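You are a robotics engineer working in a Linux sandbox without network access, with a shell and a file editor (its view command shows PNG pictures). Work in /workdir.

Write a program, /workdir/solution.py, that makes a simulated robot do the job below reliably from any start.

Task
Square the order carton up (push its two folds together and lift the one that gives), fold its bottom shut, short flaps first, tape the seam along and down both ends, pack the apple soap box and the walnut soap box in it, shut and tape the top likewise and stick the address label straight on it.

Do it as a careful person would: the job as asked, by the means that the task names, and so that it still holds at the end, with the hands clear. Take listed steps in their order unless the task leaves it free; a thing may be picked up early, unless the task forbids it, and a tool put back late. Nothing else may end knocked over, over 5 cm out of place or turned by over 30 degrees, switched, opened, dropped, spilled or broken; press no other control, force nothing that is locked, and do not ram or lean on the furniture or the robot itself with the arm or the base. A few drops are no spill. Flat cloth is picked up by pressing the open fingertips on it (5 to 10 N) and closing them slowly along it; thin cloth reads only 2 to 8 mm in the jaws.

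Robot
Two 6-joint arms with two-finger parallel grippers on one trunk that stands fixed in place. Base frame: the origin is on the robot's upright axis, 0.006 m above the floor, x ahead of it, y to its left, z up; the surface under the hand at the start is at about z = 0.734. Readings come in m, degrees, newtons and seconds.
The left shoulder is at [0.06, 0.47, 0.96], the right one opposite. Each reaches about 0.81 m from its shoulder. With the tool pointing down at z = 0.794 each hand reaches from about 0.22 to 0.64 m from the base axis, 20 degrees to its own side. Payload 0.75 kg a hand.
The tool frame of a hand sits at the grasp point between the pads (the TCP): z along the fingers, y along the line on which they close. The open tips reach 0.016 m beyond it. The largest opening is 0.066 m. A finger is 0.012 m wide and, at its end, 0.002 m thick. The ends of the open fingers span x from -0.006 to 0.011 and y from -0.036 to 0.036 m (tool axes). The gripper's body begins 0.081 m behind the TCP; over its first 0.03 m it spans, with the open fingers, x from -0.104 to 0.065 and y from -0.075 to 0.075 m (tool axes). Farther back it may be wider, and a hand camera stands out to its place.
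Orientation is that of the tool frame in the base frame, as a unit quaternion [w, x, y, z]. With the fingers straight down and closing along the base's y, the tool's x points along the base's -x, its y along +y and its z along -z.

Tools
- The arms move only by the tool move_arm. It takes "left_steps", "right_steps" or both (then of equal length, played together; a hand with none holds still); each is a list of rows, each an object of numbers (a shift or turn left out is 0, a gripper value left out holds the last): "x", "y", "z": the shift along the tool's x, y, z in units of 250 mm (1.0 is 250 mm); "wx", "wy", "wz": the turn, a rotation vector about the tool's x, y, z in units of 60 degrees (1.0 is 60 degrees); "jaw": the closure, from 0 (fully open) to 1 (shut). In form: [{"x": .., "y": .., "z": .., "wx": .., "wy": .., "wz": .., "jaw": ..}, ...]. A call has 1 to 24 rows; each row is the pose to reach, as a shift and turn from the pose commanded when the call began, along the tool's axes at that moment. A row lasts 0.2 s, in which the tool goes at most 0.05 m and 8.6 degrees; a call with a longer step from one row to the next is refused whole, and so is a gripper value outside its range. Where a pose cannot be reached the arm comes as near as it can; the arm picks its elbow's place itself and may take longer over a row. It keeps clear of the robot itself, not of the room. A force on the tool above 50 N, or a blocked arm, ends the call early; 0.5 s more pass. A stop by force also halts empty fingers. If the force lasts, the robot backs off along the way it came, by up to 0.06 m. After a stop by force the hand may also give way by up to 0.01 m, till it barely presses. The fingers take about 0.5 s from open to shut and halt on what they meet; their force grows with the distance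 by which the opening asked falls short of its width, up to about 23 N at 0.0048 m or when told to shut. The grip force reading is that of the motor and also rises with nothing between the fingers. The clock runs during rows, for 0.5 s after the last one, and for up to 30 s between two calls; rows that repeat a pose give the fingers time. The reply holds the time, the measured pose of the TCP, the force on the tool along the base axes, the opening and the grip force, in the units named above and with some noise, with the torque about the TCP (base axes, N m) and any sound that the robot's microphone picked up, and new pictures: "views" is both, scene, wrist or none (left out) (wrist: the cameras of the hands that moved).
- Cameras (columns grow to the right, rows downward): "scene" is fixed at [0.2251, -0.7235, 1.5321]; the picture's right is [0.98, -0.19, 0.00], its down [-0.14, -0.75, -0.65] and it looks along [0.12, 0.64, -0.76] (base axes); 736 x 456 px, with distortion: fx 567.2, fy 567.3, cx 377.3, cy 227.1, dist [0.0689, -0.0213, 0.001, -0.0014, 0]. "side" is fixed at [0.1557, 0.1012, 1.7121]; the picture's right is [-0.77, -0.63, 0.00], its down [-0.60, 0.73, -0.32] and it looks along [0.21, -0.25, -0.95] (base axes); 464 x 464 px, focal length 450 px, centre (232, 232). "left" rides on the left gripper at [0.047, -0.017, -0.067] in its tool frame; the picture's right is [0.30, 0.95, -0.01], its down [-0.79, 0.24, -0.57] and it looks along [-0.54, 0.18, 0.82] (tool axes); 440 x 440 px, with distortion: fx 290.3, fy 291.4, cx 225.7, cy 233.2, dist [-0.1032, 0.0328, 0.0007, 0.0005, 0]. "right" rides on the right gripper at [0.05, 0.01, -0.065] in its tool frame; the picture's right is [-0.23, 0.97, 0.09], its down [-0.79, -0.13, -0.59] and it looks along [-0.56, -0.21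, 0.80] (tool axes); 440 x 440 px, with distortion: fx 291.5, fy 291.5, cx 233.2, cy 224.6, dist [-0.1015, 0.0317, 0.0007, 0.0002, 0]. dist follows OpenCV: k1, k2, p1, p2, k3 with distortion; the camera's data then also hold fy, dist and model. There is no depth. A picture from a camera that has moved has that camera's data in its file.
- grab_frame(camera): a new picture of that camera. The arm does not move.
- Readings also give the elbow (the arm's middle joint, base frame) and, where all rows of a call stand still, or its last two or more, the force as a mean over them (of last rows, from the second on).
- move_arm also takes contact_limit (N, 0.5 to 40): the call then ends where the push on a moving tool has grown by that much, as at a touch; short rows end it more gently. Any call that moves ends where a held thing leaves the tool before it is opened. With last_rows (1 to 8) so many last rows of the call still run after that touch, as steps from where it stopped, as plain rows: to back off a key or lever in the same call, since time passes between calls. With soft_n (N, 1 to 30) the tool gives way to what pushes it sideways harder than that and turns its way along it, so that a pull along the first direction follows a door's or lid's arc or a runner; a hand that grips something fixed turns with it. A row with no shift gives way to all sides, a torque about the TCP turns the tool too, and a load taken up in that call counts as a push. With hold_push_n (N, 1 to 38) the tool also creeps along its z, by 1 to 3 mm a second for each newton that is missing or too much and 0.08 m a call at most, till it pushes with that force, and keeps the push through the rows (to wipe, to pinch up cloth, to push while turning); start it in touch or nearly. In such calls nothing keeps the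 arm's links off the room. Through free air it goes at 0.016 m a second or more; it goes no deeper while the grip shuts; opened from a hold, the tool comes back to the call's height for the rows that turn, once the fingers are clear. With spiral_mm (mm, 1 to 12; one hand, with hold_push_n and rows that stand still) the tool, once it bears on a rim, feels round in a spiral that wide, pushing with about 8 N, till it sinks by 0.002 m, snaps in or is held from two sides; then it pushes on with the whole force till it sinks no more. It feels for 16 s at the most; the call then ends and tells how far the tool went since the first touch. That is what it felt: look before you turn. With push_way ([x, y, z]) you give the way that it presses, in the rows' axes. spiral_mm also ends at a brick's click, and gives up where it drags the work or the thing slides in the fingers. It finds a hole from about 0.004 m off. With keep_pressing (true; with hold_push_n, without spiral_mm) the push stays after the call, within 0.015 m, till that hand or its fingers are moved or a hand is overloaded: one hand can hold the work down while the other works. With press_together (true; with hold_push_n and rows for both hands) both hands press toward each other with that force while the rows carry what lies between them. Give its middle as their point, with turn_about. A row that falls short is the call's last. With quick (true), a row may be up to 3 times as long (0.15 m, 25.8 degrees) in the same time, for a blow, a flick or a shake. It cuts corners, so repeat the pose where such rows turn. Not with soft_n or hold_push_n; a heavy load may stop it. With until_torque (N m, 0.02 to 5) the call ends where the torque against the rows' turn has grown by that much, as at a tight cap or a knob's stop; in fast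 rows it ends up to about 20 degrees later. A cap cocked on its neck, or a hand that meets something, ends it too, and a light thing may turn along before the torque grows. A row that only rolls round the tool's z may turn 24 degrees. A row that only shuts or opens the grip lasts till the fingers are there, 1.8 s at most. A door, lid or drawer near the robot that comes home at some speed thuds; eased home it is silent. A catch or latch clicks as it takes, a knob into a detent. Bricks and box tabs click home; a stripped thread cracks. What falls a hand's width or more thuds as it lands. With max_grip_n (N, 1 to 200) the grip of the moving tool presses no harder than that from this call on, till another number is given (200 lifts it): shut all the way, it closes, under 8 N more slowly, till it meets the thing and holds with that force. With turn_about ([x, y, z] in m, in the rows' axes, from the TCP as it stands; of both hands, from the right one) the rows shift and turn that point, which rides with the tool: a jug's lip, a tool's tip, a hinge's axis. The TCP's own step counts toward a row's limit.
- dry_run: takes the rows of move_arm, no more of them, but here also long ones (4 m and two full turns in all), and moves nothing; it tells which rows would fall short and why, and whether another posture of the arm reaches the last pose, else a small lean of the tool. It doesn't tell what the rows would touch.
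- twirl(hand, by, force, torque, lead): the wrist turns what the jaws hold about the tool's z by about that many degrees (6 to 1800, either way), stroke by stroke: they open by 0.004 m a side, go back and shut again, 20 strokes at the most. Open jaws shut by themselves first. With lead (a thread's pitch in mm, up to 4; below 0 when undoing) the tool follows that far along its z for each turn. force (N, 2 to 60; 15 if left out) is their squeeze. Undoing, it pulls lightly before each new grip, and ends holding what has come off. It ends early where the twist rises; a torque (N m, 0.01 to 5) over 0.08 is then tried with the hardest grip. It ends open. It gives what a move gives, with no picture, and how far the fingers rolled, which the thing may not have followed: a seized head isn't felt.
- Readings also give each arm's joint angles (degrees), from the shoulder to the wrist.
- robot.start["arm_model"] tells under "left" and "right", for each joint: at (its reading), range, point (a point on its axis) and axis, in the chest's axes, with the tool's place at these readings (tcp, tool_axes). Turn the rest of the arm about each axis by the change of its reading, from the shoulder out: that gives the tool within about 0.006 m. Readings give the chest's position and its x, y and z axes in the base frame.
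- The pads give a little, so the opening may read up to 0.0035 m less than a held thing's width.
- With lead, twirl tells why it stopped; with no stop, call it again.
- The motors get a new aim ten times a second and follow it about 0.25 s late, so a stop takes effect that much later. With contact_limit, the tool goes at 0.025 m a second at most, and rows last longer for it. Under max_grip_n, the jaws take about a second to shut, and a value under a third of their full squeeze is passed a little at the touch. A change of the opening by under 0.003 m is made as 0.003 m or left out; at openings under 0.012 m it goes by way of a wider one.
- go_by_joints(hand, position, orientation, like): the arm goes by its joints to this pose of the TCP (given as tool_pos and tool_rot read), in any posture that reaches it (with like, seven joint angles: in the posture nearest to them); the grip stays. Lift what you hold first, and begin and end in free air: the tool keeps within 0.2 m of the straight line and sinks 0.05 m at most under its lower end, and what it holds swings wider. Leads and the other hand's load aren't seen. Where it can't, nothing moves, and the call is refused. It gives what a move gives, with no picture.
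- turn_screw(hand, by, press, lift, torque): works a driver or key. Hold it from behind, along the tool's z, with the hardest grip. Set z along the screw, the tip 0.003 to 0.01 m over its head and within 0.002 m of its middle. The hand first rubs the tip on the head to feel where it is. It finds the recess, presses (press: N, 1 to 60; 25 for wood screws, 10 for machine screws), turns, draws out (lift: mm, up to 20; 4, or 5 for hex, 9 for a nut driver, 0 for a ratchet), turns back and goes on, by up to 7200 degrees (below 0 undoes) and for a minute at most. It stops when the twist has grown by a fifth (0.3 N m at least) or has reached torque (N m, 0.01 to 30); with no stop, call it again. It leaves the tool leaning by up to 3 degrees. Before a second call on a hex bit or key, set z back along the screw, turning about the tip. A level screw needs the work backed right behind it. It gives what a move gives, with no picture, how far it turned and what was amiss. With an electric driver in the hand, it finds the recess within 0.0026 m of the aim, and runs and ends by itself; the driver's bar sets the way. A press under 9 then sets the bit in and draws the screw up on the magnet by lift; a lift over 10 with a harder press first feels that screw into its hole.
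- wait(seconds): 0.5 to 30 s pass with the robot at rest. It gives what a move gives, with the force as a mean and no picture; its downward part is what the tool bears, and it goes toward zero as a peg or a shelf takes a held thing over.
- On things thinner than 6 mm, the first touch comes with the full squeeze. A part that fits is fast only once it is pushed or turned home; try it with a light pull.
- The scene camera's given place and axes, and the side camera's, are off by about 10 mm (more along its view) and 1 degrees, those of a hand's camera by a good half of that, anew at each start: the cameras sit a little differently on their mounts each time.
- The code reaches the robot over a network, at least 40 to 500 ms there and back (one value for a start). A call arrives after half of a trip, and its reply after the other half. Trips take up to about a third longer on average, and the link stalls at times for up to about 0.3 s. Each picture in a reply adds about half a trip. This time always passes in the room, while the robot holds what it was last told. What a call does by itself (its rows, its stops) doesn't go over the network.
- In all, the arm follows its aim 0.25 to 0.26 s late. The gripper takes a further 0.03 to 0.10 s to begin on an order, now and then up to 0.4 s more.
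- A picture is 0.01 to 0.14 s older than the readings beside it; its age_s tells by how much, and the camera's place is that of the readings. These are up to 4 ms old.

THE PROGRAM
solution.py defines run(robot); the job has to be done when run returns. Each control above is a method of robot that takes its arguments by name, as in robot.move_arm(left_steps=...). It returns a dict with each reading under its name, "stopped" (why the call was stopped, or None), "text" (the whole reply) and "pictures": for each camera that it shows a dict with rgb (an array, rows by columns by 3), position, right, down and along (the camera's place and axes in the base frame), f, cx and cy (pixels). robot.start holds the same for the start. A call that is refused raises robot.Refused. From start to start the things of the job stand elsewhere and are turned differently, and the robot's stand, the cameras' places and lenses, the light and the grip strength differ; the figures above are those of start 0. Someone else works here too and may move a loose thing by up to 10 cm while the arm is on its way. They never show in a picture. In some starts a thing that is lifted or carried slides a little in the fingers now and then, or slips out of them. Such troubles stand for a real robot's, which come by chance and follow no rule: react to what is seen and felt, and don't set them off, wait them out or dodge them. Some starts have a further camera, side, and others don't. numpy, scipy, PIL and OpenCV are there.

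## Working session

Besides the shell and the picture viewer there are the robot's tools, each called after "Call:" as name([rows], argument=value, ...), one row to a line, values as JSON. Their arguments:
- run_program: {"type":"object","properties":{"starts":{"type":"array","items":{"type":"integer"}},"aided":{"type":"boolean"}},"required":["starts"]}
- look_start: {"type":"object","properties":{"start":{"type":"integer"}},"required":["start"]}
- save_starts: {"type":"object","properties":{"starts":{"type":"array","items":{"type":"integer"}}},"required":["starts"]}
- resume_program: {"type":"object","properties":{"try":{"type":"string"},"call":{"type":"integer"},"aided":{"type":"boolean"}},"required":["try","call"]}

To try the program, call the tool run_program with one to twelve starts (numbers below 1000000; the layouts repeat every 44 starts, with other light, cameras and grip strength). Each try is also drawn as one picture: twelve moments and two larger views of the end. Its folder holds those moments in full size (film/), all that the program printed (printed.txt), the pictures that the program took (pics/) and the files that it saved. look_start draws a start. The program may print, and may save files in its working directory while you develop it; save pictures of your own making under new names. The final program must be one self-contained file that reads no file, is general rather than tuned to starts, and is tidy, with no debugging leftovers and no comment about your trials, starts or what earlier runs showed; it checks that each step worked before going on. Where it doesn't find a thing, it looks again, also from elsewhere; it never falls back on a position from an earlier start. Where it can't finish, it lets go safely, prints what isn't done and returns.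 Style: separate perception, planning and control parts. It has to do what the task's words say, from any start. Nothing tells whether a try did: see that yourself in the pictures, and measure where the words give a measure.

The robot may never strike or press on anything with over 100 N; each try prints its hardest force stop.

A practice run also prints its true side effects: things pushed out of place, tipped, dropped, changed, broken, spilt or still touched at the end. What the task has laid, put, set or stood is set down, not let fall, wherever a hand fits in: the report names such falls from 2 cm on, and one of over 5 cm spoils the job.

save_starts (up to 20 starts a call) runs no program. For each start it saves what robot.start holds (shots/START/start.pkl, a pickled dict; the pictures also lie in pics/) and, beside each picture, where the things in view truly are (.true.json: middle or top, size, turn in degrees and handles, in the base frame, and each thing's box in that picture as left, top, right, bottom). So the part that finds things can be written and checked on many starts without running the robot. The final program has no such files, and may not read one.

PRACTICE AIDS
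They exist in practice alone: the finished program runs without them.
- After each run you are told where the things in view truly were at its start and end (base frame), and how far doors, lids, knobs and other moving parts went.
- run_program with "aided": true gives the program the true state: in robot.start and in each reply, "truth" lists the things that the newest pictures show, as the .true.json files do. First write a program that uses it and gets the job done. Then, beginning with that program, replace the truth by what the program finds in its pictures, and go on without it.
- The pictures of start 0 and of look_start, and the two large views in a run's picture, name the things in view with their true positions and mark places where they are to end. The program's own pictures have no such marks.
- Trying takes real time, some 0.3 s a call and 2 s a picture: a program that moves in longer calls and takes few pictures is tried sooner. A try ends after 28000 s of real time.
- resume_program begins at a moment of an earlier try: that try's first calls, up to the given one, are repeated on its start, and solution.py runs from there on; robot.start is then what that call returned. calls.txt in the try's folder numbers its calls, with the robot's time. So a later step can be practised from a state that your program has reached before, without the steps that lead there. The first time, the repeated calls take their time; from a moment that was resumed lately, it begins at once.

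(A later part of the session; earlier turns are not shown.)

```bash
cd /workdir; cat src/66_skills2.py src/60_planning.py
```

```text
def wall_for(hand, carton, walls):
    """Of two opposite walls, the one on this hand's side."""
    return max(walls, key=lambda wall: carton.walls()[wall, 1, 1] * Arm(hand).sign)


def handling(carton, styles, turn, goal, height):
    """The open fingertips squeeze the end walls, lift the carton, turn it over about the line between them and set it down.

    A hand's style is the slant of the line through its two fingertips, and its tilt about that line at the start and
    at the end. The fingertips grip only while they are tilted little, so before and after that they just swivel the
    carton on the table. Phases: squeeze and swivel; lift; turn; set down and swivel; off.
    """
    middle, place, axis, solids, grips = carton.middle[:3, 3], goal.middle[:3, 3], seam_of(carton)[1], carton.solids(), []
    raised = (0.1 + carton.table - middle[2]).clip(0, 0.018) * UP + (0.1 + goal.table - place[2]).clip(0, 0.012) * UP @ rotation(axis, turn)
    for hand, (slant, *tilts) in styles.items():
        wall = shifted(carton.walls()[wall_for(hand, carton, SHORT)], raised)
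        grips.append((wall @ pose(-0.004 * Y, spin(1, np.radians(slant)) @ axes(Y, X)), tilts))
    yaws = azimuth(axis), azimuth(seam_of(goal)[1])

    def key(stage, above=0.0, clear=0.0, high=0.0):
        def now(ends, low, high):
            return np.interp(stage, (0, 1, 2, 3), np.insert(ends, 1, np.clip(ends, low, high)))

        part = np.clip(stage - 1, 0, 1)
        turned_over = about(middle, UP, now(yaws, 75, 112) - yaws[0]) @ about(middle, axis, part * turn)
        lift = carton.table + max(above - solids.at(turned_over).corners()[..., 2].min(), high - middle[2])
        moved, T = shifted(turned_over, part * (place - middle) * [1, 1, 0] + lift * UP), []
        for grip, tilts in grips:
            tilt = now(tilts, -9, 9)
            T.append(moved @ backed(backed(grip, clear + 0.007 * abs(sin(tilt))) @ pose(R=spin(1, np.radians(tilt))), TIP))
        return dict(T=T, force=[(moved @ grip)[:3, 2] * (0 if clear else 11) for grip, _ in grips], work=solids.at(moved))

    cost = goal.cost + height + sum((first ** 2 + last ** 2) / 3000 + 0.3 * abs(sin(slant)) for slant, first, last in styles.values())
    motion = Motion(styles, gap=0.056, **key(0, clear=0.03), cost=cost)
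    motion.to(**key(0, clear=0.003), step=0.01).to(**key(0), rows=6).to(rows=2).to(**key(0.5), turn=3).to(**key(1), turn=3).then()
    motion.to(**key(1, 0.025), step=0.005).then()
    for stage in np.linspace(1, 2, abs(turn) // 20 + 2):
        motion.to(**key(stage, 0.025, high=height), step=0.01, turn=4)
    motion.then().to(**key(2, 0.02), step=0.01).to(**key(2, 0.001), step=0.004).to(**key(2.5), turn=3).to(**key(3), turn=3).then()
    return motion.to(**key(3, clear=0.002), rows=6).to(**key(3, clear=0.025), step=0.012)


HANDLING_STYLES = list(product((0, 40, 140, 180, 220, 320), *[(-36, -22, -9, 0, 9, 22, 36)] * 2))


def carrying(carton, hand, flap, lean, roll, goal):
    """Phases: down over an upright flap; with the carton hanging by it to the goal; off."""
    grasp = carton.solids().T[4 + flap] @ pose((FLAP / 2 - 0.015) * UP, axes(leaning(X, lean), roll * Y))
    there = goal.T @ inverse(carton.T) @ grasp
    motion = Motion(hand, shifted(grasp, 0.055 * UP), 0.035, carton.solids(), cost=goal.cost + 0.01 * abs(lean) + 0.5 * (flap % 2))
    motion.to(grasp, step=0.012).then().by(0.025 * UP, gap=0, step=0.005, carry=True)
    motion.to(shifted(there, 0.025 * UP), step=0.01, turn=3, carry=True).to(there, step=0.005, carry=True)
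    return motion.then().by(0.055 * UP, gap=0.035)


def folding(carton, styles, flaps):
    """Each hand lays its outer pad on one of two opposite flaps, and they fold them in together.

    The short flaps are pressed far into the carton, so that they spring back to level. A hand's style is its roll,
    its lean outward and along the crease, and its place along the crease. Phases: down; fold; ease off.
    """
    short = flaps == SHORT
    hinges = {hand: carton.hinges()[wall_for(hand, carton, flaps)] for hand in styles}
    gap = 0.034

    def key(angle, hard=1.0, clear=0.0, above=0.0):
        T, forces = [], []
        for hand, (roll, lean, sideways, along) in styles.items():
            crease, inward, _, hinge = hinges[hand][:3].T
            crease = crease * np.sign(crease @ Y) * -Arm(hand).sign
            bend = max(angle, min(carton.flaps[wall_for(hand, carton, flaps)], 85))
            push = cos(bend) * inward - sin(bend) * UP
            lever = np.interp(bend, (100, 140), (0.05, 0.037)) if short else 0.052
            spot = hinge + along * crease + lever * (cos(bend) * UP + sin(bend) * inward) - (0.003 + clear) * push + above * UP
            R = rotation(np.cross(UP, crease), sideways) @ axes(leaning(-inward, np.interp(bend, (100, 140), (lean, 2))), roll * inward)
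            T.append(tool_at(spot, R, -roll * gap / 2))
            forces.append(hard * (0.2 if short else 0.33) / lever * (push - crease * cos(bend) * along / (WIDTH / 2 - 0.7 * lever * sin(bend))))
        return dict(T=T, force=forces, gap=gap, work=carton.changed(**{f"flap{k}": angle for k in flaps}).solids())

    cost = sum(0.01 * (lean + abs(sideways)) + 15 * along for _, lean, sideways, along in styles.values())
    motion = Motion(styles, **key(0, 0, 0.012, 0.05), cost=cost)
    motion.to(**key(0, 0, 0.012), step=0.012).then().to(**key(0, 0), rows=3).to(**key(10), rows=5)
    for angle in range(20, 101 if short else 91, 10):
        motion.to(**key(angle), rows=2)
    if short:
        gap = 0.016
        for angle in (110, 125, 140, 152):
            motion.to(**key(angle), rows=3)
    motion.then()
    for angle, hard in ((135, 0.6), (115, 0.3), (90, 0)) if short else ((70, 0.4), (52, 0)):
        motion.to(**key(angle, hard), rows=3)
    return motion.by(0.06 * UP)


FOLDING_STYLES = {SHORT: list(product((1, -1), (20, 28), (0, -8, 8), [0])),
                  LONG: list(product((1, -1), (15, 30, 42), (0, 15, 30), (0.025, 0.045)))}


def seam_of(carton):
    """The middle of the shut carton's top, and the way along its seam to the left."""
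    return carton.middle[:3, 3] + (HEIGHT + CARD) / 2 * UP, carton.T[:3, 0] * np.sign(carton.T[1, 0])


def holding(carton, along, aside, lean, swing, roll):
    """The left fingertips press the carton's top down: astride the seam, or aside from it. Phases: on; off."""
    top, ahead = seam_of(carton)
    out = rotation(UP, -swing) @ ahead
    touch = tool_at(top + along * ahead + aside * np.cross(ahead, UP) + 0.007 * UP, axes(leaning(out, lean), roll * np.cross(out, UP)))
    motion = Motion("left", shifted(touch, (0.03 if aside else 0.075) * UP), 0.034 if aside else OPEN, carton.solids(), cost=0.005 * lean)
    for angle in () if aside else (48, 60, 75):
        motion.to(shifted(touch, 0.058 * cos(angle) * UP), 2 * (WIDTH / 2 - 0.058 * sin(angle)), -10 * UP * (angle > 50), step=0.008, rows=3)
    motion.to(touch, 0.034, step=0.008).to(force=-(10 if aside else 13) * UP, rows=4).then()
    return motion.to(force=0, rows=3).by(0.04 * UP, step=0.012)


def gun_grip(pivot):
    """The tool's pose on the tape gun's handle."""
    return pose((-0.038, -0.0175, 0.03), axes(leaning(-X, pivot), -Y))


def taking_gun(gun, pivot):
    """Phases: down to the handle; up."""
    grasp = gun.T @ gun_grip(pivot)
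    motion = Motion("right", shifted(grasp, 0.07 * UP), OPEN, gun.solids()[:3], cost=0.1 * abs(pivot - 42))
    return motion.to(grasp, gap=0.05, step=0.012).then().to(gap=0, step=0.005).by(0.1 * UP, gap=0, step=0.008, carry=True)


def taping(carton, grip, first, last):
    """The roller starts on one end wall, goes up it, along the seam and down the other end wall, where the tape is cut.

    The handle's slope (from level and ahead) goes from first to last.
    Phases: onto the wall; up and along a part of the seam; on and down; cut; off.
    """
    (top, ahead), end = seam_of(carton), LENGTH / 2 + CARD

    def key(along, down, facing, slope, press=0.0, pull=0.0, clear=0.0):
        def direction(degrees):
            return cos(degrees) * ahead + sin(degrees) * UP

        R = axes(np.cross(UP, ahead), direction(slope + 90))
        gun = pose(top + along * ahead - down * UP + (0.0125 + clear) * direction(facing) - R @ Gun.roller, R)
        return dict(T=gun @ grip, force=pull * direction(facing - 90) - press * direction(facing), work=carton.solids())

    motion = Motion("right", gap=0, **key(-end, TAPE_END, 180, first, clear=0.03))
    motion.load["right"] = Gun.local_solids.at(inverse(grip))
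    motion.to(**key(-end, TAPE_END, 180, first), step=0.008).to(**key(-end, TAPE_END, 180, first, 5), rows=4).to(rows=2).then()
    motion.to(**key(-end, 0, 180, first, 5, 2), step=0.006)
    for facing in (150, 120, 90):
        motion.to(**key(-end, 0, facing, first, 5, 2), rows=2)
    motion.to(**key(-0.02, 0, 90, 85, 7, 2), step=0.008).then().to(**key(end, 0, 90, last, 7, 2), step=0.008)
    for facing in (60, 30, 0):
        motion.to(**key(end, 0, facing, last, 5, 2), rows=2)
    motion.to(**key(end, TAPE_END, 0, last, 5, 2), step=0.006).then()
    motion.to(**key(end, TAPE_END, 0, 42, 5), turn=3).to(**key(end, TAPE_END, 0, 56, 5, clear=0.003), turn=2).then()
    return motion.to(**key(end, TAPE_END, 0, 56, clear=0.022), step=0.005).by(0.06 * UP)


# ======================================================================================
# Planning: motions, the choice among them, and ways through free air
# ======================================================================================

JOINT_COST = np.array([1.0, 1.0, 1.0, 0.6, 0.7, 0.6])
ROOM_WALLS = Boxes.spanning((0.82, 1, -1.2, 1, 0.5, 2), (-0.5, 1, 0.6, 0.8, 0.5, 2))


def headroom(q):
    """How many degrees the joints are from their limits and the arm from full stretch."""
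    room = np.minimum((q - LIMITS[:, 0]).min(-1), (LIMITS[:, 1] - q).min(-1))
    return np.nan_to_num(np.minimum(np.degrees(room), np.degrees(q[..., 2]) - 24), nan=-99)


class Motion:
    """What one hand or both are to do, as a series of keys in one or more phases.

    A key holds, for each hand, its pose T, its opening and the force with which it pushes; the pace at which the key
    is approached (step and turn for a row, least number of rows); and work, the thing that is handled, as boxes.
    """

    def __init__(self, hands, T, gap, work=Boxes(), force=0.0, cost=0.0):
        self.hands = (hands,) if isinstance(hands, str) else tuple(hands)
        self.keys, self.phase, self.cost = [], 0, cost
        self.q, self.choice, self.load = None, None, {}
        self.to(T, gap, force, work)

    def to(self, T=None, gap=None, force=None, work=None, step=0.02, turn=6, rows=1, carry=False):
        """Go on to a further key; what is left out stays as it was. With carry, the work moves with the first hand."""
        count, last = len(self.hands), self.keys[-1] if self.keys else None
        T = last.T if T is None else np.reshape(T, (count, 4, 4))
        gap = last.gap if gap is None else np.broadcast_to(gap, count)
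        force = last.force if force is None else np.broadcast_to(force, (count, 3))
        work = last.work if work is None else work
        way = steps(last.T, T, 0.04, 20) if last else [T]
        for part, poses in zip(np.arange(1, len(way) + 1) / len(way), way):
            self.keys.append(SimpleNamespace(
                T=poses, gap=gap, force=force if part == 1 else last.force + part * (force - last.force), phase=self.phase,
                work=work.at(poses[0] @ inverse(last.T[0])) if carry else work, step=step, turn=turn, rows=rows))
        return self

    def by(self, shift, **how):
        return self.to(shifted(self.keys[-1].T, shift), **how)

    def then(self):
        """Begin the next phase."""
        self.phase += 1
        return self

    def series(self, name):
        return np.array([getattr(key, name) for key in self.keys])

    def work(self):
        return Boxes(np.array([key.work.T for key in self.keys]), self.keys[0].work.half)


def alternatives(make, *things, **choices):
    """The motions that make gives for these things, for every combination of the choices."""
    for values in product(*choices.values()):
        choice = dict(zip(choices, values))
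        motion = make(*things, **choice)
        if motion:
            motion.choice = choice
            yield motion


class Planner:
    """Chooses among motions, and finds ways to them, that keep the arms clear of the room, the things and each other."""

    def __init__(self, arms, things):
        self.arms, self.things = arms, things
        self.random = np.random.default_rng(0)
        self.table_edge = None

    def on_table(self, points):
        """How far all the points lie inside the table's edge."""
        return apply(inverse(self.table_edge), points)[..., 0].min()

    def furniture(self, without=()):
        return sum((thing.solids() for name, thing in self.things.items() if name not in without), STAND + ROOM_WALLS)

    def obstacles(self, moving, without=()):
        table = Boxes.spanning((0, 1, -1.2, 1, 0.5, self.things["carton"].table))
        return sum((self.arms.boxes(hand) for hand in HANDS if hand not in (*moving, *without)), self.furniture(without) + table)

    def postures(self, motion):
        """Choose how each wrist is bent. Gives the cost of that, which is infinite where the arm can't follow."""
        T, total = motion.series("T"), 0.0
        motion.q = []
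        for k, hand in enumerate(motion.hands):
            both = [self.arms.models[hand].backward(T[:, k], flipped) for flipped in (False, True)]
            costs = [np.inf, np.inf]
            for flipped, q in enumerate(both):
                room, jump = headroom(q).min(), abs(np.diff(q, axis=0)).max(initial=0)
                if room > 3 and jump < 0.9:
                    travel = np.linalg.norm((q[0] - self.arms.goal[hand]) * JOINT_COST)
                    costs[flipped] = 0.05 * max(15 - room, 0) + max(jump - 0.5, 0) + 0.15 * travel
            flipped = int(costs[1] < costs[0])
            motion.q.append(both[flipped])
            total += min(costs)
        return total

    def tightness(self, motion, obstacles, furniture, margin):
        """The cost of the narrow places on a motion, which is infinite where it would hit something."""
        gaps, count = motion.series("gap"), len(motion.hands)
        work, load = motion.work(), {**self.arms.load, **motion.load}
        whole, bodies = ([self.arms.models[hand].boxes(motion.q[k], gaps[:, k], tips, load[hand] if tips or not len(work.half) else Boxes())
                          for k, hand in enumerate(motion.hands)] for tips in (True, False))
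        room = min(min(bodies[k].clearance(obstacles).min(), whole[k].clearance(furniture).min()) for k in range(count))
        if count == 2 and room > margin:
            room = min(room, whole[0].clearance(whole[1]).min() - 0.005)
        if room < margin:
            return np.inf
        near = min(body.clearance(work, 0.02).min() for body in bodies)
        swept = work.clearance(furniture, 0.03)
        if near < 0 or swept.min() < min(0.008, swept[0] - 0.002):
            return np.inf
        return 40 * max(margin + 0.025 - room, 0) + 60 * max(0.012 - near, 0) + 40 * (0.03 - swept.min())

    def feasible(self, motions, without=(), margin=0.005, only_better=False):
        """The motions that can be done, with their costs completed; the things named don't count as obstacles."""
        obstacles = {hands: self.obstacles(hands, without) for hands in (HANDS[:1], HANDS[1:], HANDS)}
        furniture, best = self.furniture(without), np.inf
        for motion in sorted(motions, key=lambda motion: motion.cost):
            if motion.cost < best:
                motion.cost += self.postures(motion)
            if motion.cost < best:
                motion.cost += self.tightness(motion, obstacles[motion.hands], furniture, margin)
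            if motion.cost < best:
                best = motion.cost if only_better else best
                yield motion

    def options(self, make, name, thing, **choices):
        """The alternatives of a motion. Where each hand has its styles, only the best of either hand are paired."""
        if "styles" not in choices:
            yield from alternatives(make, thing, **choices)
            return
        styles = choices.pop("styles")
        for values in product(*choices.values()):
            choice, best = {key: [value] for key, value in zip(choices, values)}, []
            for hand in HANDS:
                alone = alternatives(make, thing, styles=[{hand: style} for style in styles] * all(best), **choice)
                best.append([motion.choice["styles"] for motion in sorted(self.feasible(alone, (name, *HANDS)), key=lambda m: m.cost)[:4]])
            yield from alternatives(make, thing, styles=[{**left, **right} for left, right in product(*best)], **choice)

    def best(self, motions, without=(), margin=0.005):
        return min(self.feasible(motions, without, margin, only_better=True), key=lambda motion: motion.cost, default=None)

    def choose(self, purpose, motions, without=(), margin=0.005):
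        motion = self.best(motions, without, margin)
        if not motion:
            raise Trouble("no way to " + purpose)
        return motion

    def swept(self, motion):
        """The space that arms and work take up, key by key."""
        gaps = motion.series("gap").T
        return sum((self.arms.models[hand].boxes(q, gap) for hand, q, gap in zip(motion.hands, motion.q, gaps)), motion.work())

    def keeping_clear(self, zone):
        """A planner that also avoids a swept space."""
        other = copy.copy(self)
        boxes = Boxes(zone.T.reshape(-1, 4, 4), np.tile(zone.half, (len(zone.T), 1)))
        other.things = dict(self.things, zone=Thing(0, 0, 0, 0).changed(local_solids=boxes))
        return other

    def route(self, hand, goal, gap, margin=0.035):
        """A path in joint space: straight if that is free, else over a lazily checked random road map."""
        start, obstacles = self.arms.goal[hand], self.obstacles([hand])
        ends = np.array([start, goal])

        def room(q):
            return self.arms.models[hand].boxes(q, gap, load=self.arms.load[hand]).clearance(obstacles)

        def free(q):
            away = np.linalg.norm((q[:, None] - ends) * JOINT_COST, axis=2)
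            return room(q) >= np.minimum(margin, (room_at_ends - 0.003 + 0.03 * away).min(1))

        def line(a, b):
            return np.linspace(a, b, int(np.degrees(np.linalg.norm(b - a)) / 3) + 2)

        room_at_ends = room(ends)
        if free(line(start, goal)).all():
            return line(start, goal)
        for count, scatter in ((150, 1), (400, 1.8)):
            along = np.clip(self.random.uniform(-0.5, 1.5, (count, 1)) + self.random.normal(0, 0.2, (count, 6)), 0, 1)
            aside = self.random.normal([0, -0.4, -0.1, 0, 0, 0], scatter * np.array([0.4, 0.2, 0.25, 0.3, 0.4, 0.2]), (count, 6))
            nodes = start + (goal - start) * along + self.random.uniform(0, 1, (count, 1)) * aside
            nodes = np.vstack([ends, nodes[(headroom(nodes) > 4) & free(nodes)]])
            cost, checked = np.linalg.norm((nodes[:, None] - nodes) * JOINT_COST, axis=2) + 0.05, set()
            for _ in range(300):
                onward, way = shortest_path(cost, "D", indices=1, return_predecessors=True)[1], [0]
                if onward[0] < 0:
                    break
                while way[-1] != 1:
                    way.append(onward[way[-1]])
                legs = list(zip(way, way[1:]))
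                for i, j in legs:
                    if (i, j) not in checked and not free(line(nodes[i], nodes[j])).all():
                        cost[i, j] = cost[j, i] = np.inf
                        break
                    checked.add((i, j))
                else:
                    return np.vstack([start] + [line(nodes[i], nodes[j])[1:] for i, j in legs])
        raise Trouble(f"no free way for the {hand} arm")

    def viewpoints(self, hand, mount, target, distances, slant=0.5, count=150):
        """Poses from which the hand's camera looks at the target, past its fingers."""
        for _ in range(count):
            sight = unit(self.random.normal(0, slant, 3) * [1, 1, 0] - UP)
            camera = pose(target - sight * self.random.uniform(*distances), axes(sight, heading(self.random.uniform(0, 360))))
            yield Motion(hand, camera @ pose(R=spin(0, -0.15)) @ inverse(mount), self.arms.gap[hand])
```

```bash
cd /workdir; cat src/70_control.py src/80_job.py src/85_steps.py src/90_run.py; cat build.sh; cat dev/harness.py
```

```text
# ======================================================================================
# Control
# ======================================================================================

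ROW_NAMES, ROW_UNITS = ("x", "y", "z", "wx", "wy", "wz"), np.repeat([0.25, np.pi / 3], 3)


class Slipped(Trouble):
    """What a hand held has left it."""


class Arms:
    """Moves the arms along planned paths, making up for the friction and softness of their joints."""

    def __init__(self, robot, models):
        self.robot, self.reading, self.models = robot, robot.start, models
        self.aim = {hand: self.read_pose(hand) for hand in HANDS}  # the pose last commanded
        self.goal = {hand: self.joints(hand) for hand in HANDS}  # the posture that it should bring about
        self.gap = dict.fromkeys(HANDS, OPEN)
        self.force = dict.fromkeys(HANDS, np.zeros(3))
        self.load = dict.fromkeys(HANDS, Boxes())  # what is carried, in the tool's frame, from its heavy middle to its working end
        self.weight = dict.fromkeys(HANDS, 0.0)
        self.sense = dict.fromkeys(HANDS, np.zeros(6))  # which way each joint last moved
        self.trim = dict.fromkeys(HANDS, np.zeros((2, 6)))  # the lag beyond the model's, for either sense
        self.heard = []

    def read_pose(self, hand):
        return pose(self.reading[hand + "_tool_pos"], Rotation.from_quat(np.roll(self.reading[hand + "_tool_rot"], -1)).as_matrix())

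    def joints(self, hand):
        return np.radians(np.delete(self.reading[hand + "_joint angles"], 2))

    def opening(self, hand):
        return self.reading[hand + "_finger_gap"]

    def give(self, hand, q, force):
        """How far the joints give when the hand bears its load and pushes with this force."""
        if not len(self.load[hand].half):
            return self.models[hand].give(q, force)
        middle, end = self.load[hand].T[[0, -1], :3, 3]
        return self.models[hand].give(q, self.weight[hand] * UP, middle) + self.models[hand].give(q, force, end)

    def posture(self, hand):
        """The joint readings, less what the joints give unseen under load."""
        return self.joints(hand) - FLEX * self.give(hand, self.joints(hand), self.force[hand])

    def pose(self, hand):
        """Where the tool truly is."""
        return self.models[hand].forward(self.posture(hand))

    def target(self, hand):
        """Where the tool is meant to be."""
        return self.models[hand].forward(self.goal[hand])

    def boxes(self, hand):
        return self.models[hand].boxes(self.joints(hand), self.opening(hand), load=self.load[hand])

    def free(self, hand):
        return not len(self.load[hand].half) and not self.force[hand].any()

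    def restate(self, hand):
        """Command the aim outright, so that the rows that follow count from a known pose."""
        T = self.aim[hand]
        try:
            self.reading = self.robot.go_by_joints(hand=hand, position=T[:3, 3].tolist(), like=list(self.reading[hand + "_joint angles"]),
                                                   orientation=np.roll(Rotation.from_matrix(T[:3, :3]).as_quat(), 1).tolist())
        except self.robot.Refused:
            pass

    def command(self, hand, q, force, sense):
        """The pose to command so that the arm takes the posture q while the fingertips push with the force."""
        model = self.models[hand]
        trim = (self.trim[hand] * (1 + np.outer([-1, 1], sense))).sum(0) / 2
        q = np.clip(q + (1 + FLEX) * self.give(hand, q, force) - model.lag(q, sense) - trim, *(LIMITS + [0.01, -0.01]).T)
        return Arm(hand).forward(np.maximum(q, [-9, -9, 0.36, -9, -9, -9]))

    def follow(self, tracks, **options):
        """Play a track of (posture, opening, force) for each of the given hands."""
        hands, rows = list(tracks), []
        last = [(self.aim[hand], self.goal[hand], self.sense[hand]) for hand in hands]
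        for states in zip(*tracks.values()):
            senses = [np.clip(sense + (q - goal) / 0.003, -1, 1) for (q, _, _), (_, goal, sense) in zip(states, last)]
            aims = np.array([self.command(hand, q, force, sense) for hand, (q, _, force), sense in zip(hands, states, senses)])
            rows.append((aims, states, senses))
            last = [(aim, q, sense) for aim, (q, _, _), sense in zip(aims, states, senses)]
        while rows:
            before = [np.array([self.aim[hand] for hand in hands])] + [row[0] for row in rows]
            rows = [(aims, *row[1:]) for start, row in zip(before, rows) for aims in steps(start, row[0], 0.049, 8.5)]
            rows = rows[self.send(hands, rows[:24], **options):]

    def send(self, hands, rows, **call):
        """One call of move_arm; gives how many of the rows were played."""
        for k, hand in enumerate(hands):
            moves = twist(inverse(self.aim[hand]) @ np.array([aims[k] for aims, _, _ in rows])) / ROW_UNITS
            call[hand + "_steps"] = [dict(zip(ROW_NAMES, move), jaw=float(np.clip(1 - states[k][1] / OPEN, 0, 1)))
                                     for move, (_, states, _) in zip(moves.tolist(), rows)]
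        self.reading = self.robot.move_arm(**call)
        self.heard.append(str(self.reading.get("heard", "")))
        stopped, where = self.reading["stopped"], re.search(r"stopped in row (\d+)", self.reading["text"])
        played = min(max(int(where.group(1)), 1), len(rows)) if stopped and where else len(rows)
        for hand, aim, state, sense in zip(hands, *rows[played - 1]):
            self.aim[hand], self.sense[hand] = self.read_pose(hand) if stopped else aim, sense
            self.goal[hand], self.gap[hand], self.force[hand] = state
        if stopped and ("left the tool" not in stopped or any(len(self.load[hand].half) for hand in hands)):
            for hand in hands:
                self.goal[hand], self.force[hand] = self.joints(hand), np.zeros(3)
            raise (Slipped if "left the tool" in stopped else Trouble)(stopped)
        return played - bool(stopped)

    def travel(self, hand, path, gap, speed=1.0):
        """Go along a path in joint space, starting and ending softly."""
        T = Arm(hand).forward(path)
        work = np.maximum(effort(T[:-1], T[1:], 0.044, 7.7), np.degrees(abs(np.diff(path, axis=0))).max(1) / 12) / speed
        count = int(work.sum()) + 3
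        pace = np.minimum(np.minimum(np.arange(count) + 1, count - np.arange(count)), 3)
        marks = np.cumsum(pace) / pace.sum() * work.sum()
        rows = np.transpose([np.interp(marks, np.r_[0, np.cumsum(work)], joint) for joint in path.T])
        self.trim[hand] = self.trim[hand] * (count < 5)
        self.follow({hand: [(q, gap if 2 * k >= count - 3 else self.gap[hand], np.zeros(3)) for k, q in enumerate(rows)]})

    def play(self, motion, *phases, back=False):
        """Play a motion, or some phases of it, from where the hands are."""
        tracks = {hand: [] for hand in motion.hands}
        T, force, gap = (np.array([now(hand) for hand in motion.hands]) for now in (self.target, self.force.get, self.gap.get))
        for key in motion.keys[::-1 if back else 1]:
            if key.phase in phases or not phases:
                way = steps(T, key.T, key.step, key.turn, key.rows)
                for part, poses in zip(np.arange(1, len(way) + 1) / len(way), way):
                    for hand, at, push, opening in zip(motion.hands, poses, force + part * (key.force - force), gap + part * (key.gap - gap)):
                        model = self.models[hand]
                        q = model.backward(at, (self.goal[hand] + model.offsets)[4] < 0)
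                        if headroom(q) < -3:
                            raise Trouble(f"the {hand} arm doesn't reach")
                        tracks[hand].append((q, opening, push))
                T, force, gap = key.T, key.force, key.gap
        self.follow(tracks)

    def here(self, hands, **how):
        """A motion that begins where the hands are."""
        hands = (hands,) if isinstance(hands, str) else hands
        return Motion(hands, *([now(hand) for hand in hands] for now in (self.target, self.gap.get)), force=[self.force[hand] for hand in hands], **how)

    def true_up(self, hands, tolerance=0.0012):
        """In free air: correct the command till the joints read as they should."""
        for _ in range(3):
            astray = [hand for hand in hands if effort(self.pose(hand), self.target(hand), tolerance, 1) > 1]
            for hand in astray:
                off, sense = self.posture(hand) - self.goal[hand], self.sense[hand]
                self.trim[hand] = self.trim[hand] + off * np.clip(1 + 0.6 * np.outer([-1, 1], sense), 0, 1)
                self.sense[hand] = np.where(abs(off) > 0.002, -np.sign(off), sense)
            if astray:
                self.follow({hand: [(self.goal[hand], self.gap[hand], self.force[hand])] for hand in astray})

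    def grip(self, hand, force=200):
        """Shut the fingers; gives the opening at which they halt."""
        self.follow({hand: [(self.goal[hand], 0.0, self.force[hand])] * 6}, max_grip_n=force)
        return self.opening(hand)

    def release(self, hand, gap=OPEN):
        self.load[hand] = Boxes()
        self.follow({hand: [(self.goal[hand], gap, self.force[hand])] * 3}, max_grip_n=200)

    def wait(self, seconds):
        self.reading = self.robot.wait(seconds=seconds)


# ======================================================================================
# The job
# ======================================================================================

TABLE_GUESS = 0.737
SEARCHES = {  # where on the table to search: the thing at the middle of that area, its half size, turns and step
    "carton": (LyingCarton(0.39, -0.13, -90, TABLE_GUESS), (0.22, 0.3), (42, 3.5), 0.012),
    "leaflet": (Leaflet(0.75, -0.15, -90, TABLE_GUESS), (0.2, 0.4), (40, 4), 0.012),
    "feeder": (Feeder(0.5, 0.15, -90, TABLE_GUESS), (0.27, 0.4), (64, 8), 0.009),
    "gun": (Gun(0.46, -0.55, 10, TABLE_GUESS), (0.22, 0.22), (77, 7), 0.009),
    **{name: (Soap(0.45, 0.1, 0, TABLE_GUESS).changed(tint=tint), (0.3, 0.45), (84, 12), 0.007) for name, tint in Soap.tints.items()}}


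class Worker:
    """Looking and reaching, as all steps of the job use them."""

    def __init__(self, robot):
        self.robot, self.things = robot, {}
        self.calibration = Calibration(robot.start["pictures"])
        self.fixed = [name for name in self.calibration.cameras if name not in HANDS]
        self.arms = Arms(robot, self.calibration.arms)
        self.planner = Planner(self.arms, self.things)
        self.mounts = {hand: inverse(self.arms.read_pose(hand)) @ self.view(hand, robot.start).given for hand in HANDS}

    def view(self, camera, reply=None, margin=0.008):
        picture = (reply or self.robot.grab_frame(camera=camera))["pictures"][camera]
        joints, gaps = ({hand: read(hand) for hand in HANDS} for read in (self.arms.joints, self.arms.opening))
        return self.calibration.prepare(View(camera, picture, joints, gaps), margin)

    def look(self, *hands, margin=0.008):
        return [self.view(camera, margin=margin) for camera in (*self.fixed, *hands)]

    def go(self, hand, q, gap=None):
        gap = self.arms.gap[hand] if gap is None else gap
        if abs(q - self.arms.goal[hand]).max() > 0.002 or gap != self.arms.gap[hand]:
            path = self.planner.route(hand, q, max(gap, self.arms.gap[hand]))
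            self.arms.travel(hand, path, gap, 0.6 if len(self.arms.load[hand].half) else 1.0)

    def approach(self, motion):
        """Bring the hands to where a motion begins, the one whose place is free first."""
        moves = list(zip(motion.hands, (q[0] for q in motion.q), motion.keys[0].gap))
        moves.sort(key=lambda move: -self.arms.models[move[0]].boxes(*move[1:]).clearance(self.arms.boxes(OTHER[move[0]])))
        for move in moves:
            self.go(*move)

    def park(self, *hands):
        for hand in hands:
            q = np.radians([-25 if hand == "right" else 0, -62, 150, 0, 55, 0])
            if abs(q - self.arms.goal[hand]).max() > 0.01:
                self.go(hand, q)
                self.arms.restate(hand)

    def look_at(self, hand, target, distances=(0.25, 0.4), slant=0.4):
        self.approach(self.planner.choose("look there", self.planner.viewpoints(hand, self.mounts[hand], target, distances, slant), margin=0.035))
        return self.view(hand)

    def search(self, name, views):
        thing, half, turns, step = SEARCHES[name]
        table = self.things["carton"].table if self.things else TABLE_GUESS
        return locate(turned(thing.changed(table=table), *turns), views, half, step, 5)

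    def track(self, name, *hands, **expected):
        """Find a thing where it is expected, else round about, else from other places. Gives it as it is now."""
        thing = self.things[name] = self.things[name].changed(**expected)
        views = self.look(*hands)
        for attempt in range(5):
            found = follow(thing, views, wide=attempt > 0)
            CMP(name, found, views)  #D
            if convincing(found, views):
                self.things[name] = found
                return found
            if attempt:
                free = [hand for hand in HANDS if self.arms.free(hand)]
                if not free:
                    break
                hand = min(free, key=lambda hand: np.linalg.norm(Arm(hand).shoulder - thing.place))
                self.park(*set(free) - {hand})
                views = [self.look_at(hand, thing.solids().corners().mean((0, 1)), (0.3, 0.45))] + self.look()
        raise Trouble(f"the {name} is not to be seen")

    def reach(self, purpose, name, make, **choices):
        """Choose a motion on a thing and go to its start. Look again from there, and follow the thing if it has moved."""
        for _ in range(4):
            before = self.things[name]
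            motion = self.planner.choose(purpose, self.planner.options(make, name, before, **choices), [name])
            D(purpose, {k: v for k, v in motion.choice.items() if np.isscalar(v) or k == 'styles'}, motion.cost)  #D
            self.approach(motion)
            if apart(before, self.track(name, *motion.hands)) < 0.01:
                motion = next(alternatives(make, self.things[name], **{key: [value] for key, value in motion.choice.items()}))
                self.arms.play(Motion(motion.hands, motion.keys[0].T, motion.keys[0].gap))
                self.arms.true_up(motion.hands)
                return motion
        raise Trouble(f"the {name} doesn't stay where it is")

    def calibration_views(self, hand, carton, count=7):
        """Pictures of the flat carton from postures that differ as much as they can."""
        postures = np.zeros((0, 6))
        for farthest, slant in ((0.45, 0.6), (0.55, 0.8), (0.62, 0.9), (0.7, 0.9)):
            if len(postures) < 30:
                poses = self.planner.viewpoints(hand, self.mounts[hand], carton.middle[:3, 3], (farthest - 0.17, farthest), slant, 400)
                q = np.reshape([motion.q[0][0] for motion in self.planner.feasible(poses, margin=0.05)], (-1, 6))
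                postures = np.vstack([postures, q[(headroom(q) > 10) & (abs(q[:, 3]) < 1.7) & (abs(q[:, 4]) > 0.25)]])
        chosen = [postures[0]]
        for _ in range(count):
            chosen.append(postures[np.linalg.norm((postures[:, None] - chosen) * [2, 2, 2, 1, 1.5, 0.6], axis=2).min(1).argmax()])
        views = []
        for q in sorted(chosen[1:], key=lambda q: q[5]):
            self.go(hand, q)
            views.append(self.view(hand, margin=0.025))
        self.park(hand)
        return views

    def calibrate(self):
        """Find the errors of the arms' and cameras' readings, and the table's height, from the flat carton."""
        first = self.search("carton", [self.view(self.fixed[0], self.robot.start, 0.025)])
        self.things.update(carton=first, unexplored=Unexplored(0, 0, 0, TABLE_GUESS))
        for hand in HANDS:
            self.arms.restate(hand)
        self.park(*HANDS)
        for _ in range(3):
            views = self.look(margin=0.025)
            finds = [refine(first, views[:1])] + [self.search("carton", [view]) for view in views]
            carton = max(finds, key=lambda find: max(evidence(find, [view]) for view in views) * resemblance(find, views))
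            for hand in HANDS:
                views += self.calibration_views(hand, carton)
            carton = self.calibration.rough(carton, views)
            for view in views:
                self.calibration.prepare(view)
            carton, = self.calibration.improve([carton], views, (3, 2, 1.5, 1, 1))
            CMP("carton", carton, views)  #D
            if sum(agreement(carton, [view])[0] < 0.45 for view in views) < 2:
                self.things["carton"] = carton
                return views
            self.calibration.adopt(0 * self.calibration.x)
        raise Trouble("the flat carton is not to be found")

    def survey(self):
        """Find all the things and the table's edge, and refine the calibration on them."""
        earlier = self.calibrate()
        views, missing, table = self.look(), list(SEARCHES)[1:], self.things["carton"].table
        for scatter in (0, 0.1, 0.1):
            for hand, spots in (("left", ((0.42, 0.28), (0.42, 0.05))), ("right", ((0.46, -0.53),))):
                spots = self.planner.random.uniform(-scatter, scatter, 2) + spots
                views += [self.look_at(hand, np.array([x, y, table]), (0.4, 0.48), 0.25) for x, y in spots]
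                self.park(hand)
            for name in list(missing):
                thing = self.search(name, views)
                CMP(name, thing, views)  #D
                if convincing(thing, views):
                    self.things[name] = thing
                    missing.remove(name)
            if not missing:
                break
        if set(missing) - {"leaflet"}:
            raise Trouble("not to be found: " + ", ".join(missing))
        del self.things["unexplored"]
        things = self.calibration.improve(list(self.things.values()), earlier + views, (3, 2, 1.5, 1))
        self.things.update(zip(list(self.things), things))
        self.planner.table_edge = table_edge(things, earlier + views)
        D("edge", self.planner.table_edge[:2, [0, 3]].ravel())  #D


class Job(Worker):
    """The steps of the job. Each looks, plans, acts and checks what came of it."""

    def steps(self):
        return [("find the things", self.survey), ("make room", self.make_room), ("square the carton up", self.square)]

    def move_soap(self, name, goals):
        motion = self.reach(f"move the {name} soap", name, moving_soap, hand=HANDS, side=(1, -1), lean=(0, 20, 40), tilt=(0, 10),
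                            goal=goals, height=(0.025, 0.045, 0.09))
        hand, = motion.hands
        self.arms.play(motion, 0)
        D("grip", self.arms.grip(hand, 10))  #D
        self.arms.play(motion, 1)
        ST(hand)  #D
        self.arms.release(hand)
        self.arms.play(motion, 2)
        self.things[name] = motion.choice["goal"]
        self.track(name, hand)
        self.park(hand)

    def nudge_gun(self, zones):
        gun, right = self.things["gun"], self.things["carton"].yaw
        ways = [far * heading(right + turn) for far in np.arange(0.02, 0.15, 0.02) for turn in (0, -30, 30)]
        ways = [way for way in ways if room_from(gun.moved(way), zones) > 0.02 and self.planner.on_table(gun.place + way) > 0.05]
        self.park("left")
        motion = self.reach("push the tape gun aside", "gun", nudging, lean=(20, 10), roll=(1, -1), way=ways)
        self.arms.play(motion)
        self.things["gun"] = self.things["gun"].moved(motion.choice["way"])
        self.track("gun", "right")

    def clear_away(self, motions):
        """Put the loose things aside that are in the way of these motions."""
        zones = [self.planner.swept(motion) for motion in motions]
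        if room_from(self.things["gun"], zones) < 0.008:
            self.nudge_gun(zones)
        for name in sorted(Soap.tints, key=lambda name: -self.things[name].y):
            if room_from(self.things[name], zones) < 0.02:
                self.park(*HANDS)
                spots = np.array(list(product(np.arange(0.26, 0.62, 0.04), np.arange(0.0, 0.44, 0.04))))
                near = [spots[np.linalg.norm(spots - Arm(hand).shoulder[:2], axis=1) < 0.56] for hand in HANDS]
                self.move_soap(name, [place for spots in near for place in free_places(self.planner, name, zones, spots)])

    def make_room(self):
        for _ in range(4):
            goal, motions = squaring_plan(self.planner, self.things["carton"])
            D("goal", goal.place, [m.cost for m in motions])  #D
            self.clear_away(motions)
            if len(motions) == 1:
                return
            motion = self.reach("slide the carton", "carton", sliding, goal=[goal], **SLIDING_CHOICES)
            self.arms.play(motion)
            self.track("carton", *motion.hands, x=goal.x, y=goal.y, yaw=goal.yaw)

    def square(self):
        raised = 0.0
        for _ in range(7):
            carton = self.things["carton"]
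            if carton.corner > 66:
                return
            flat = carton.corner < 14
            choices = dict(SQUARING_CHOICES, until=[60], raised=[raised]) if flat else SQUARING_CHOICES
            motion = self.reach("square the carton up", "carton", squaring, **choices)
            self.arms.play(motion, 0)
            self.arms.true_up(["right"], 0.0008)
            ST()  #D
            self.arms.play(motion, 1)
            ST(); self.look(*HANDS); TR()  #D
            wider = np.subtract(*(np.linalg.norm((T("left") - T("right"))[:3, 3]) for T in (self.arms.pose, self.arms.target)))
            D("wider", wider)  #D
            if flat and abs(wider) > 0.013:
                raised += 0.002 * np.sign(wider)
                self.arms.play(motion, 1, 0, back=True)
                self.track("carton", *HANDS)
                continue
            self.arms.play(motion, 2)
            self.arms.wait(2 if flat else 6)
            ST(); self.look(*HANDS); TR()  #D
            self.arms.play(motion, 3)
            self.track("carton", *HANDS, corner=28 if flat else 78)
            TR(); CK("sq%d" % _)  #D
        raise Trouble("the carton doesn't stay open")


def run(robot):
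    job = Job(robot)
    for k, (words, step) in enumerate(job.steps()):
        try:
            step()
        except (Trouble, robot.Refused) as trouble:
            job.let_go()
            print(f"Gave up ({trouble}). Not done:", "; ".join(words for words, _ in job.steps()[k:]))
            return
    print("The carton is packed, taped and labelled.")
#!/bin/bash
# build.sh final | build.sh [LAST step count] [RESUME ck path] [experiment file]
cd /workdir
if [ "$1" = final ]; then cat src/*.py | grep -v '#D$' > solution.py; else
cat src/*.py dev/harness.py dev/why.py > solution.py
echo "LAST = ${1:-99}; RESUME = '/workdir/${2}'" >> solution.py
[ -n "$3" ] && cat "$3" >> solution.py
[ -n "$2" ] && python -c "
import pickle,sys
exec(open('/workdir/solution.py').read()); n,k,j=pickle.load(open(RESUME,'rb')); print('resume at call',n,'step',k,'clock',j.arms.reading['clock'])"
fi
python -m py_compile solution.py && wc -l solution.py


# ---- dev harness ----
import pickle, sys, types, traceback, time, glob, os
np.set_printoptions(precision=3, suppress=True, linewidth=200)
_m = types.ModuleType('sol'); sys.modules['sol'] = _m
for _k, _v in list(globals().items()):
    if isinstance(_v, type) and _v.__module__ == Worker.__module__ or _k == 'Worker': setattr(_m, _k, _v)
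for _v in list(vars(_m).values()):
    if isinstance(_v, type): _v.__module__ = 'sol'
class Proxy:
    def __init__(s, r): s.r = r; s.start = r.start; s.Refused = r.Refused; s.n = 0; s.truth = {}; s.fresh = set(); s.note(r.start); s.job = None; s.log = open('log.pkl', 'wb'); s.nv = 0
    def note(s, r):
        for t in r.get('truth') or []: n = t['name'].replace('order carton ', ''); s.truth[n] = t; s.fresh.add(n)
    def __getattr__(s, name):
        def call(**k):
            s.n += 1; r = getattr(s.r, name)(**k)
            if name != 'grab_frame': s.fresh = set()
            s.note(r); a = s.job.arms
            if name == 'grab_frame':
                c = k['camera']; pic = dict(r['pictures'][c]); pic['rgb'] = cv2.imencode('.png', pic['rgb'], [cv2.IMWRITE_PNG_COMPRESSION, 1])[1]
                e = dict(n=s.n, cam=c, pic=pic, truth=r.get('truth'), read={k: v for k, v in a.reading.items() if k not in ('pictures', 'text', 'truth')}, force=dict(a.force), things={n: (type(t).__name__, vars(t)) for n, t in s.job.things.items()}, cal=s.job.calibration.x, cams=s.job.calibration.cameras)
            else:
                e = dict(n=s.n, call=name, read={k: v for k, v in r.items() if k not in ('pictures', 'truth')}, hands=[h for h in HANDS if h + '_steps' in k])
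                if r.get('stopped') or r.get('heard'): D('!', r.get('stopped') or '', r.get('heard') or '')
            pickle.dump(e, s.log); s.log.flush()
            return r
        return call
_dbg = None
def D(*a):
    _dbg.write('%d %.0fs ' % (PX.n, PX.job.arms.reading['clock']) + ' '.join(str(np.round(x, 3) if isinstance(x, float) else x) for x in a) + '\n'); _dbg.flush()
def TR(tag=''):
    T = PX.truth; S = sorted(PX.fresh)
    D('  >>', tag, ' '.join(''.join(w[0] for w in n.replace('back', 'K').split()) + '=%.0f' % T[n]['now'] for n in S if abs(T[n].get('now', 0)) > 2 and n not in ('back wall', 'right wall')), *[(n[:8], T[n]['centre'], T[n].get('yaw'), T[n].get('tilt')) for n in SHOW if n in S])
def ST(*hands):
    a = PX.job.arms
    for h in hands or HANDS: D('  ', h[0], a.pose(h)[:3, 3], 'err', ((a.pose(h) - a.target(h))[:3, 3] * 1e3).round(), '%.0fdeg' % effort(a.pose(h), a.target(h), 9, 1), 'F', a.reading[h + '_wrist_force'], 'gap', a.opening(h))
def DRAW(tag, views, *things):
    ims = []
    for v in views:
        im = v.rgb.copy(); im[~v.clear, 2] = im[~v.clear, 2] // 2 + 70; P = np.vstack([t.outline().points[v.sees(t.outline(), t.solids())] for t in things]); u = v.project(P)
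        lo, hi = np.clip(u.min(0) - 25, 0, v.size - 60).astype(int), np.clip(u.max(0) + 25, 60, v.size).astype(int); sc = 500 / (hi - lo).max()
        im = cv2.warpAffine(im, np.array([[sc, 0, -sc * lo[0]], [0, sc, -sc * lo[1]]]), (500, 500), flags=cv2.INTER_CUBIC)
        for p in (u - lo) * sc:
            if abs(p).max() < 3000: cv2.circle(im, tuple((p * 8).astype(int)), 7, (0, 255, 0), -1, cv2.LINE_AA, 3)
        cv2.putText(im, '%d %s' % (PX.n, tag), (3, 15), 0, .5, (255, 255, 255)); ims.append(im)
    cv2.imwrite('d%03d_%s.jpg' % (PX.n, tag), np.hstack(ims)[:, :, ::-1])
TRUE = {'carton': 'order carton', 'feeder': 'label feeder', 'gun': 'red tape gun', 'apple': 'apple soap box', 'walnut': 'walnut soap box'}
def CMP(name, t, views):
    g = PX.truth.get(TRUE.get(name)); o = ''
    if g and (TRUE[name] in PX.fresh or name == 'feeder'):
        C = t.solids().T[[0, 2], :3, 3] if name == 'carton' else [t.place + UP * g['size'][2] / 2]
        o = ('err', min(((c - g['centre']) * 1e3 for c in C), key=np.linalg.norm).round(), '%.1f' % wrap(t.yaw - g['yaw'], 180))
    D('  see', name, {k: round(float(v), 3 if k in 'xytable' else 1) for k, v in vars(t).items() if np.isscalar(v)}, 'agr', [(round(float(a), 2), int(n)) for a, n in (agreement(t, [v]) for v in views)], 'res %.2f' % resemblance(t, views), *o); DRAW(name, views, t)
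def CK(tag):
    j = PX.job; keep = j.robot; j.robot = j.arms.robot = None; views = vars(j).pop('views', None)
    pickle.dump((PX.n, STEP[0], j), open('ck_%s.pkl' % tag, 'wb')); j.robot = j.arms.robot = keep; D('CK', tag)
    if views is not None: j.views = views
SHOW = ['order carton']; STEP = [0]
def run(robot):
    global PX, _dbg
    PX = Proxy(robot); _dbg = open('dbg.txt', 'w'); first = 0; t0 = time.process_time()
    if robot.start['clock'] > 0:
        PX.n, first, job = pickle.load(open(RESUME, 'rb')); job.robot = job.arms.robot = PX
        assert abs(job.arms.reading['clock'] - robot.start['clock']) < 40, (job.arms.reading['clock'], robot.start['clock'])
        if 'left_tool_pos' in robot.start: job.arms.reading = robot.start
    else: job = Job(PX)
    PX.job = job; STEP[0] = first
    try:
        for k, (words, step) in list(enumerate(job.steps()))[first:LAST]:
            STEP[0] = k; D('=====', k, words); step(); STEP[0] = k + 1; CK(str(k + 1))
        if 'experiment' in globals(): experiment(job)
    except Exception as e:
        D(traceback.format_exc()); print('FAILED in step', STEP[0], repr(e)[:150])
    print('clock %.0f calls %d cpu %.0f' % (job.arms.reading['clock'], PX.n, time.process_time() - t0))
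def STEPWISE(job, motion, *phases, every=1, cams=('scene',)):
    keys = [k for k in motion.keys if k.phase in phases or not phases]
    for i in range(0, len(keys), every):
        m = copy.copy(motion); m.keys = keys[i:i + every]; job.arms.play(m); ST(*motion.hands); [job.view(c) for c in cams]; TR()
```

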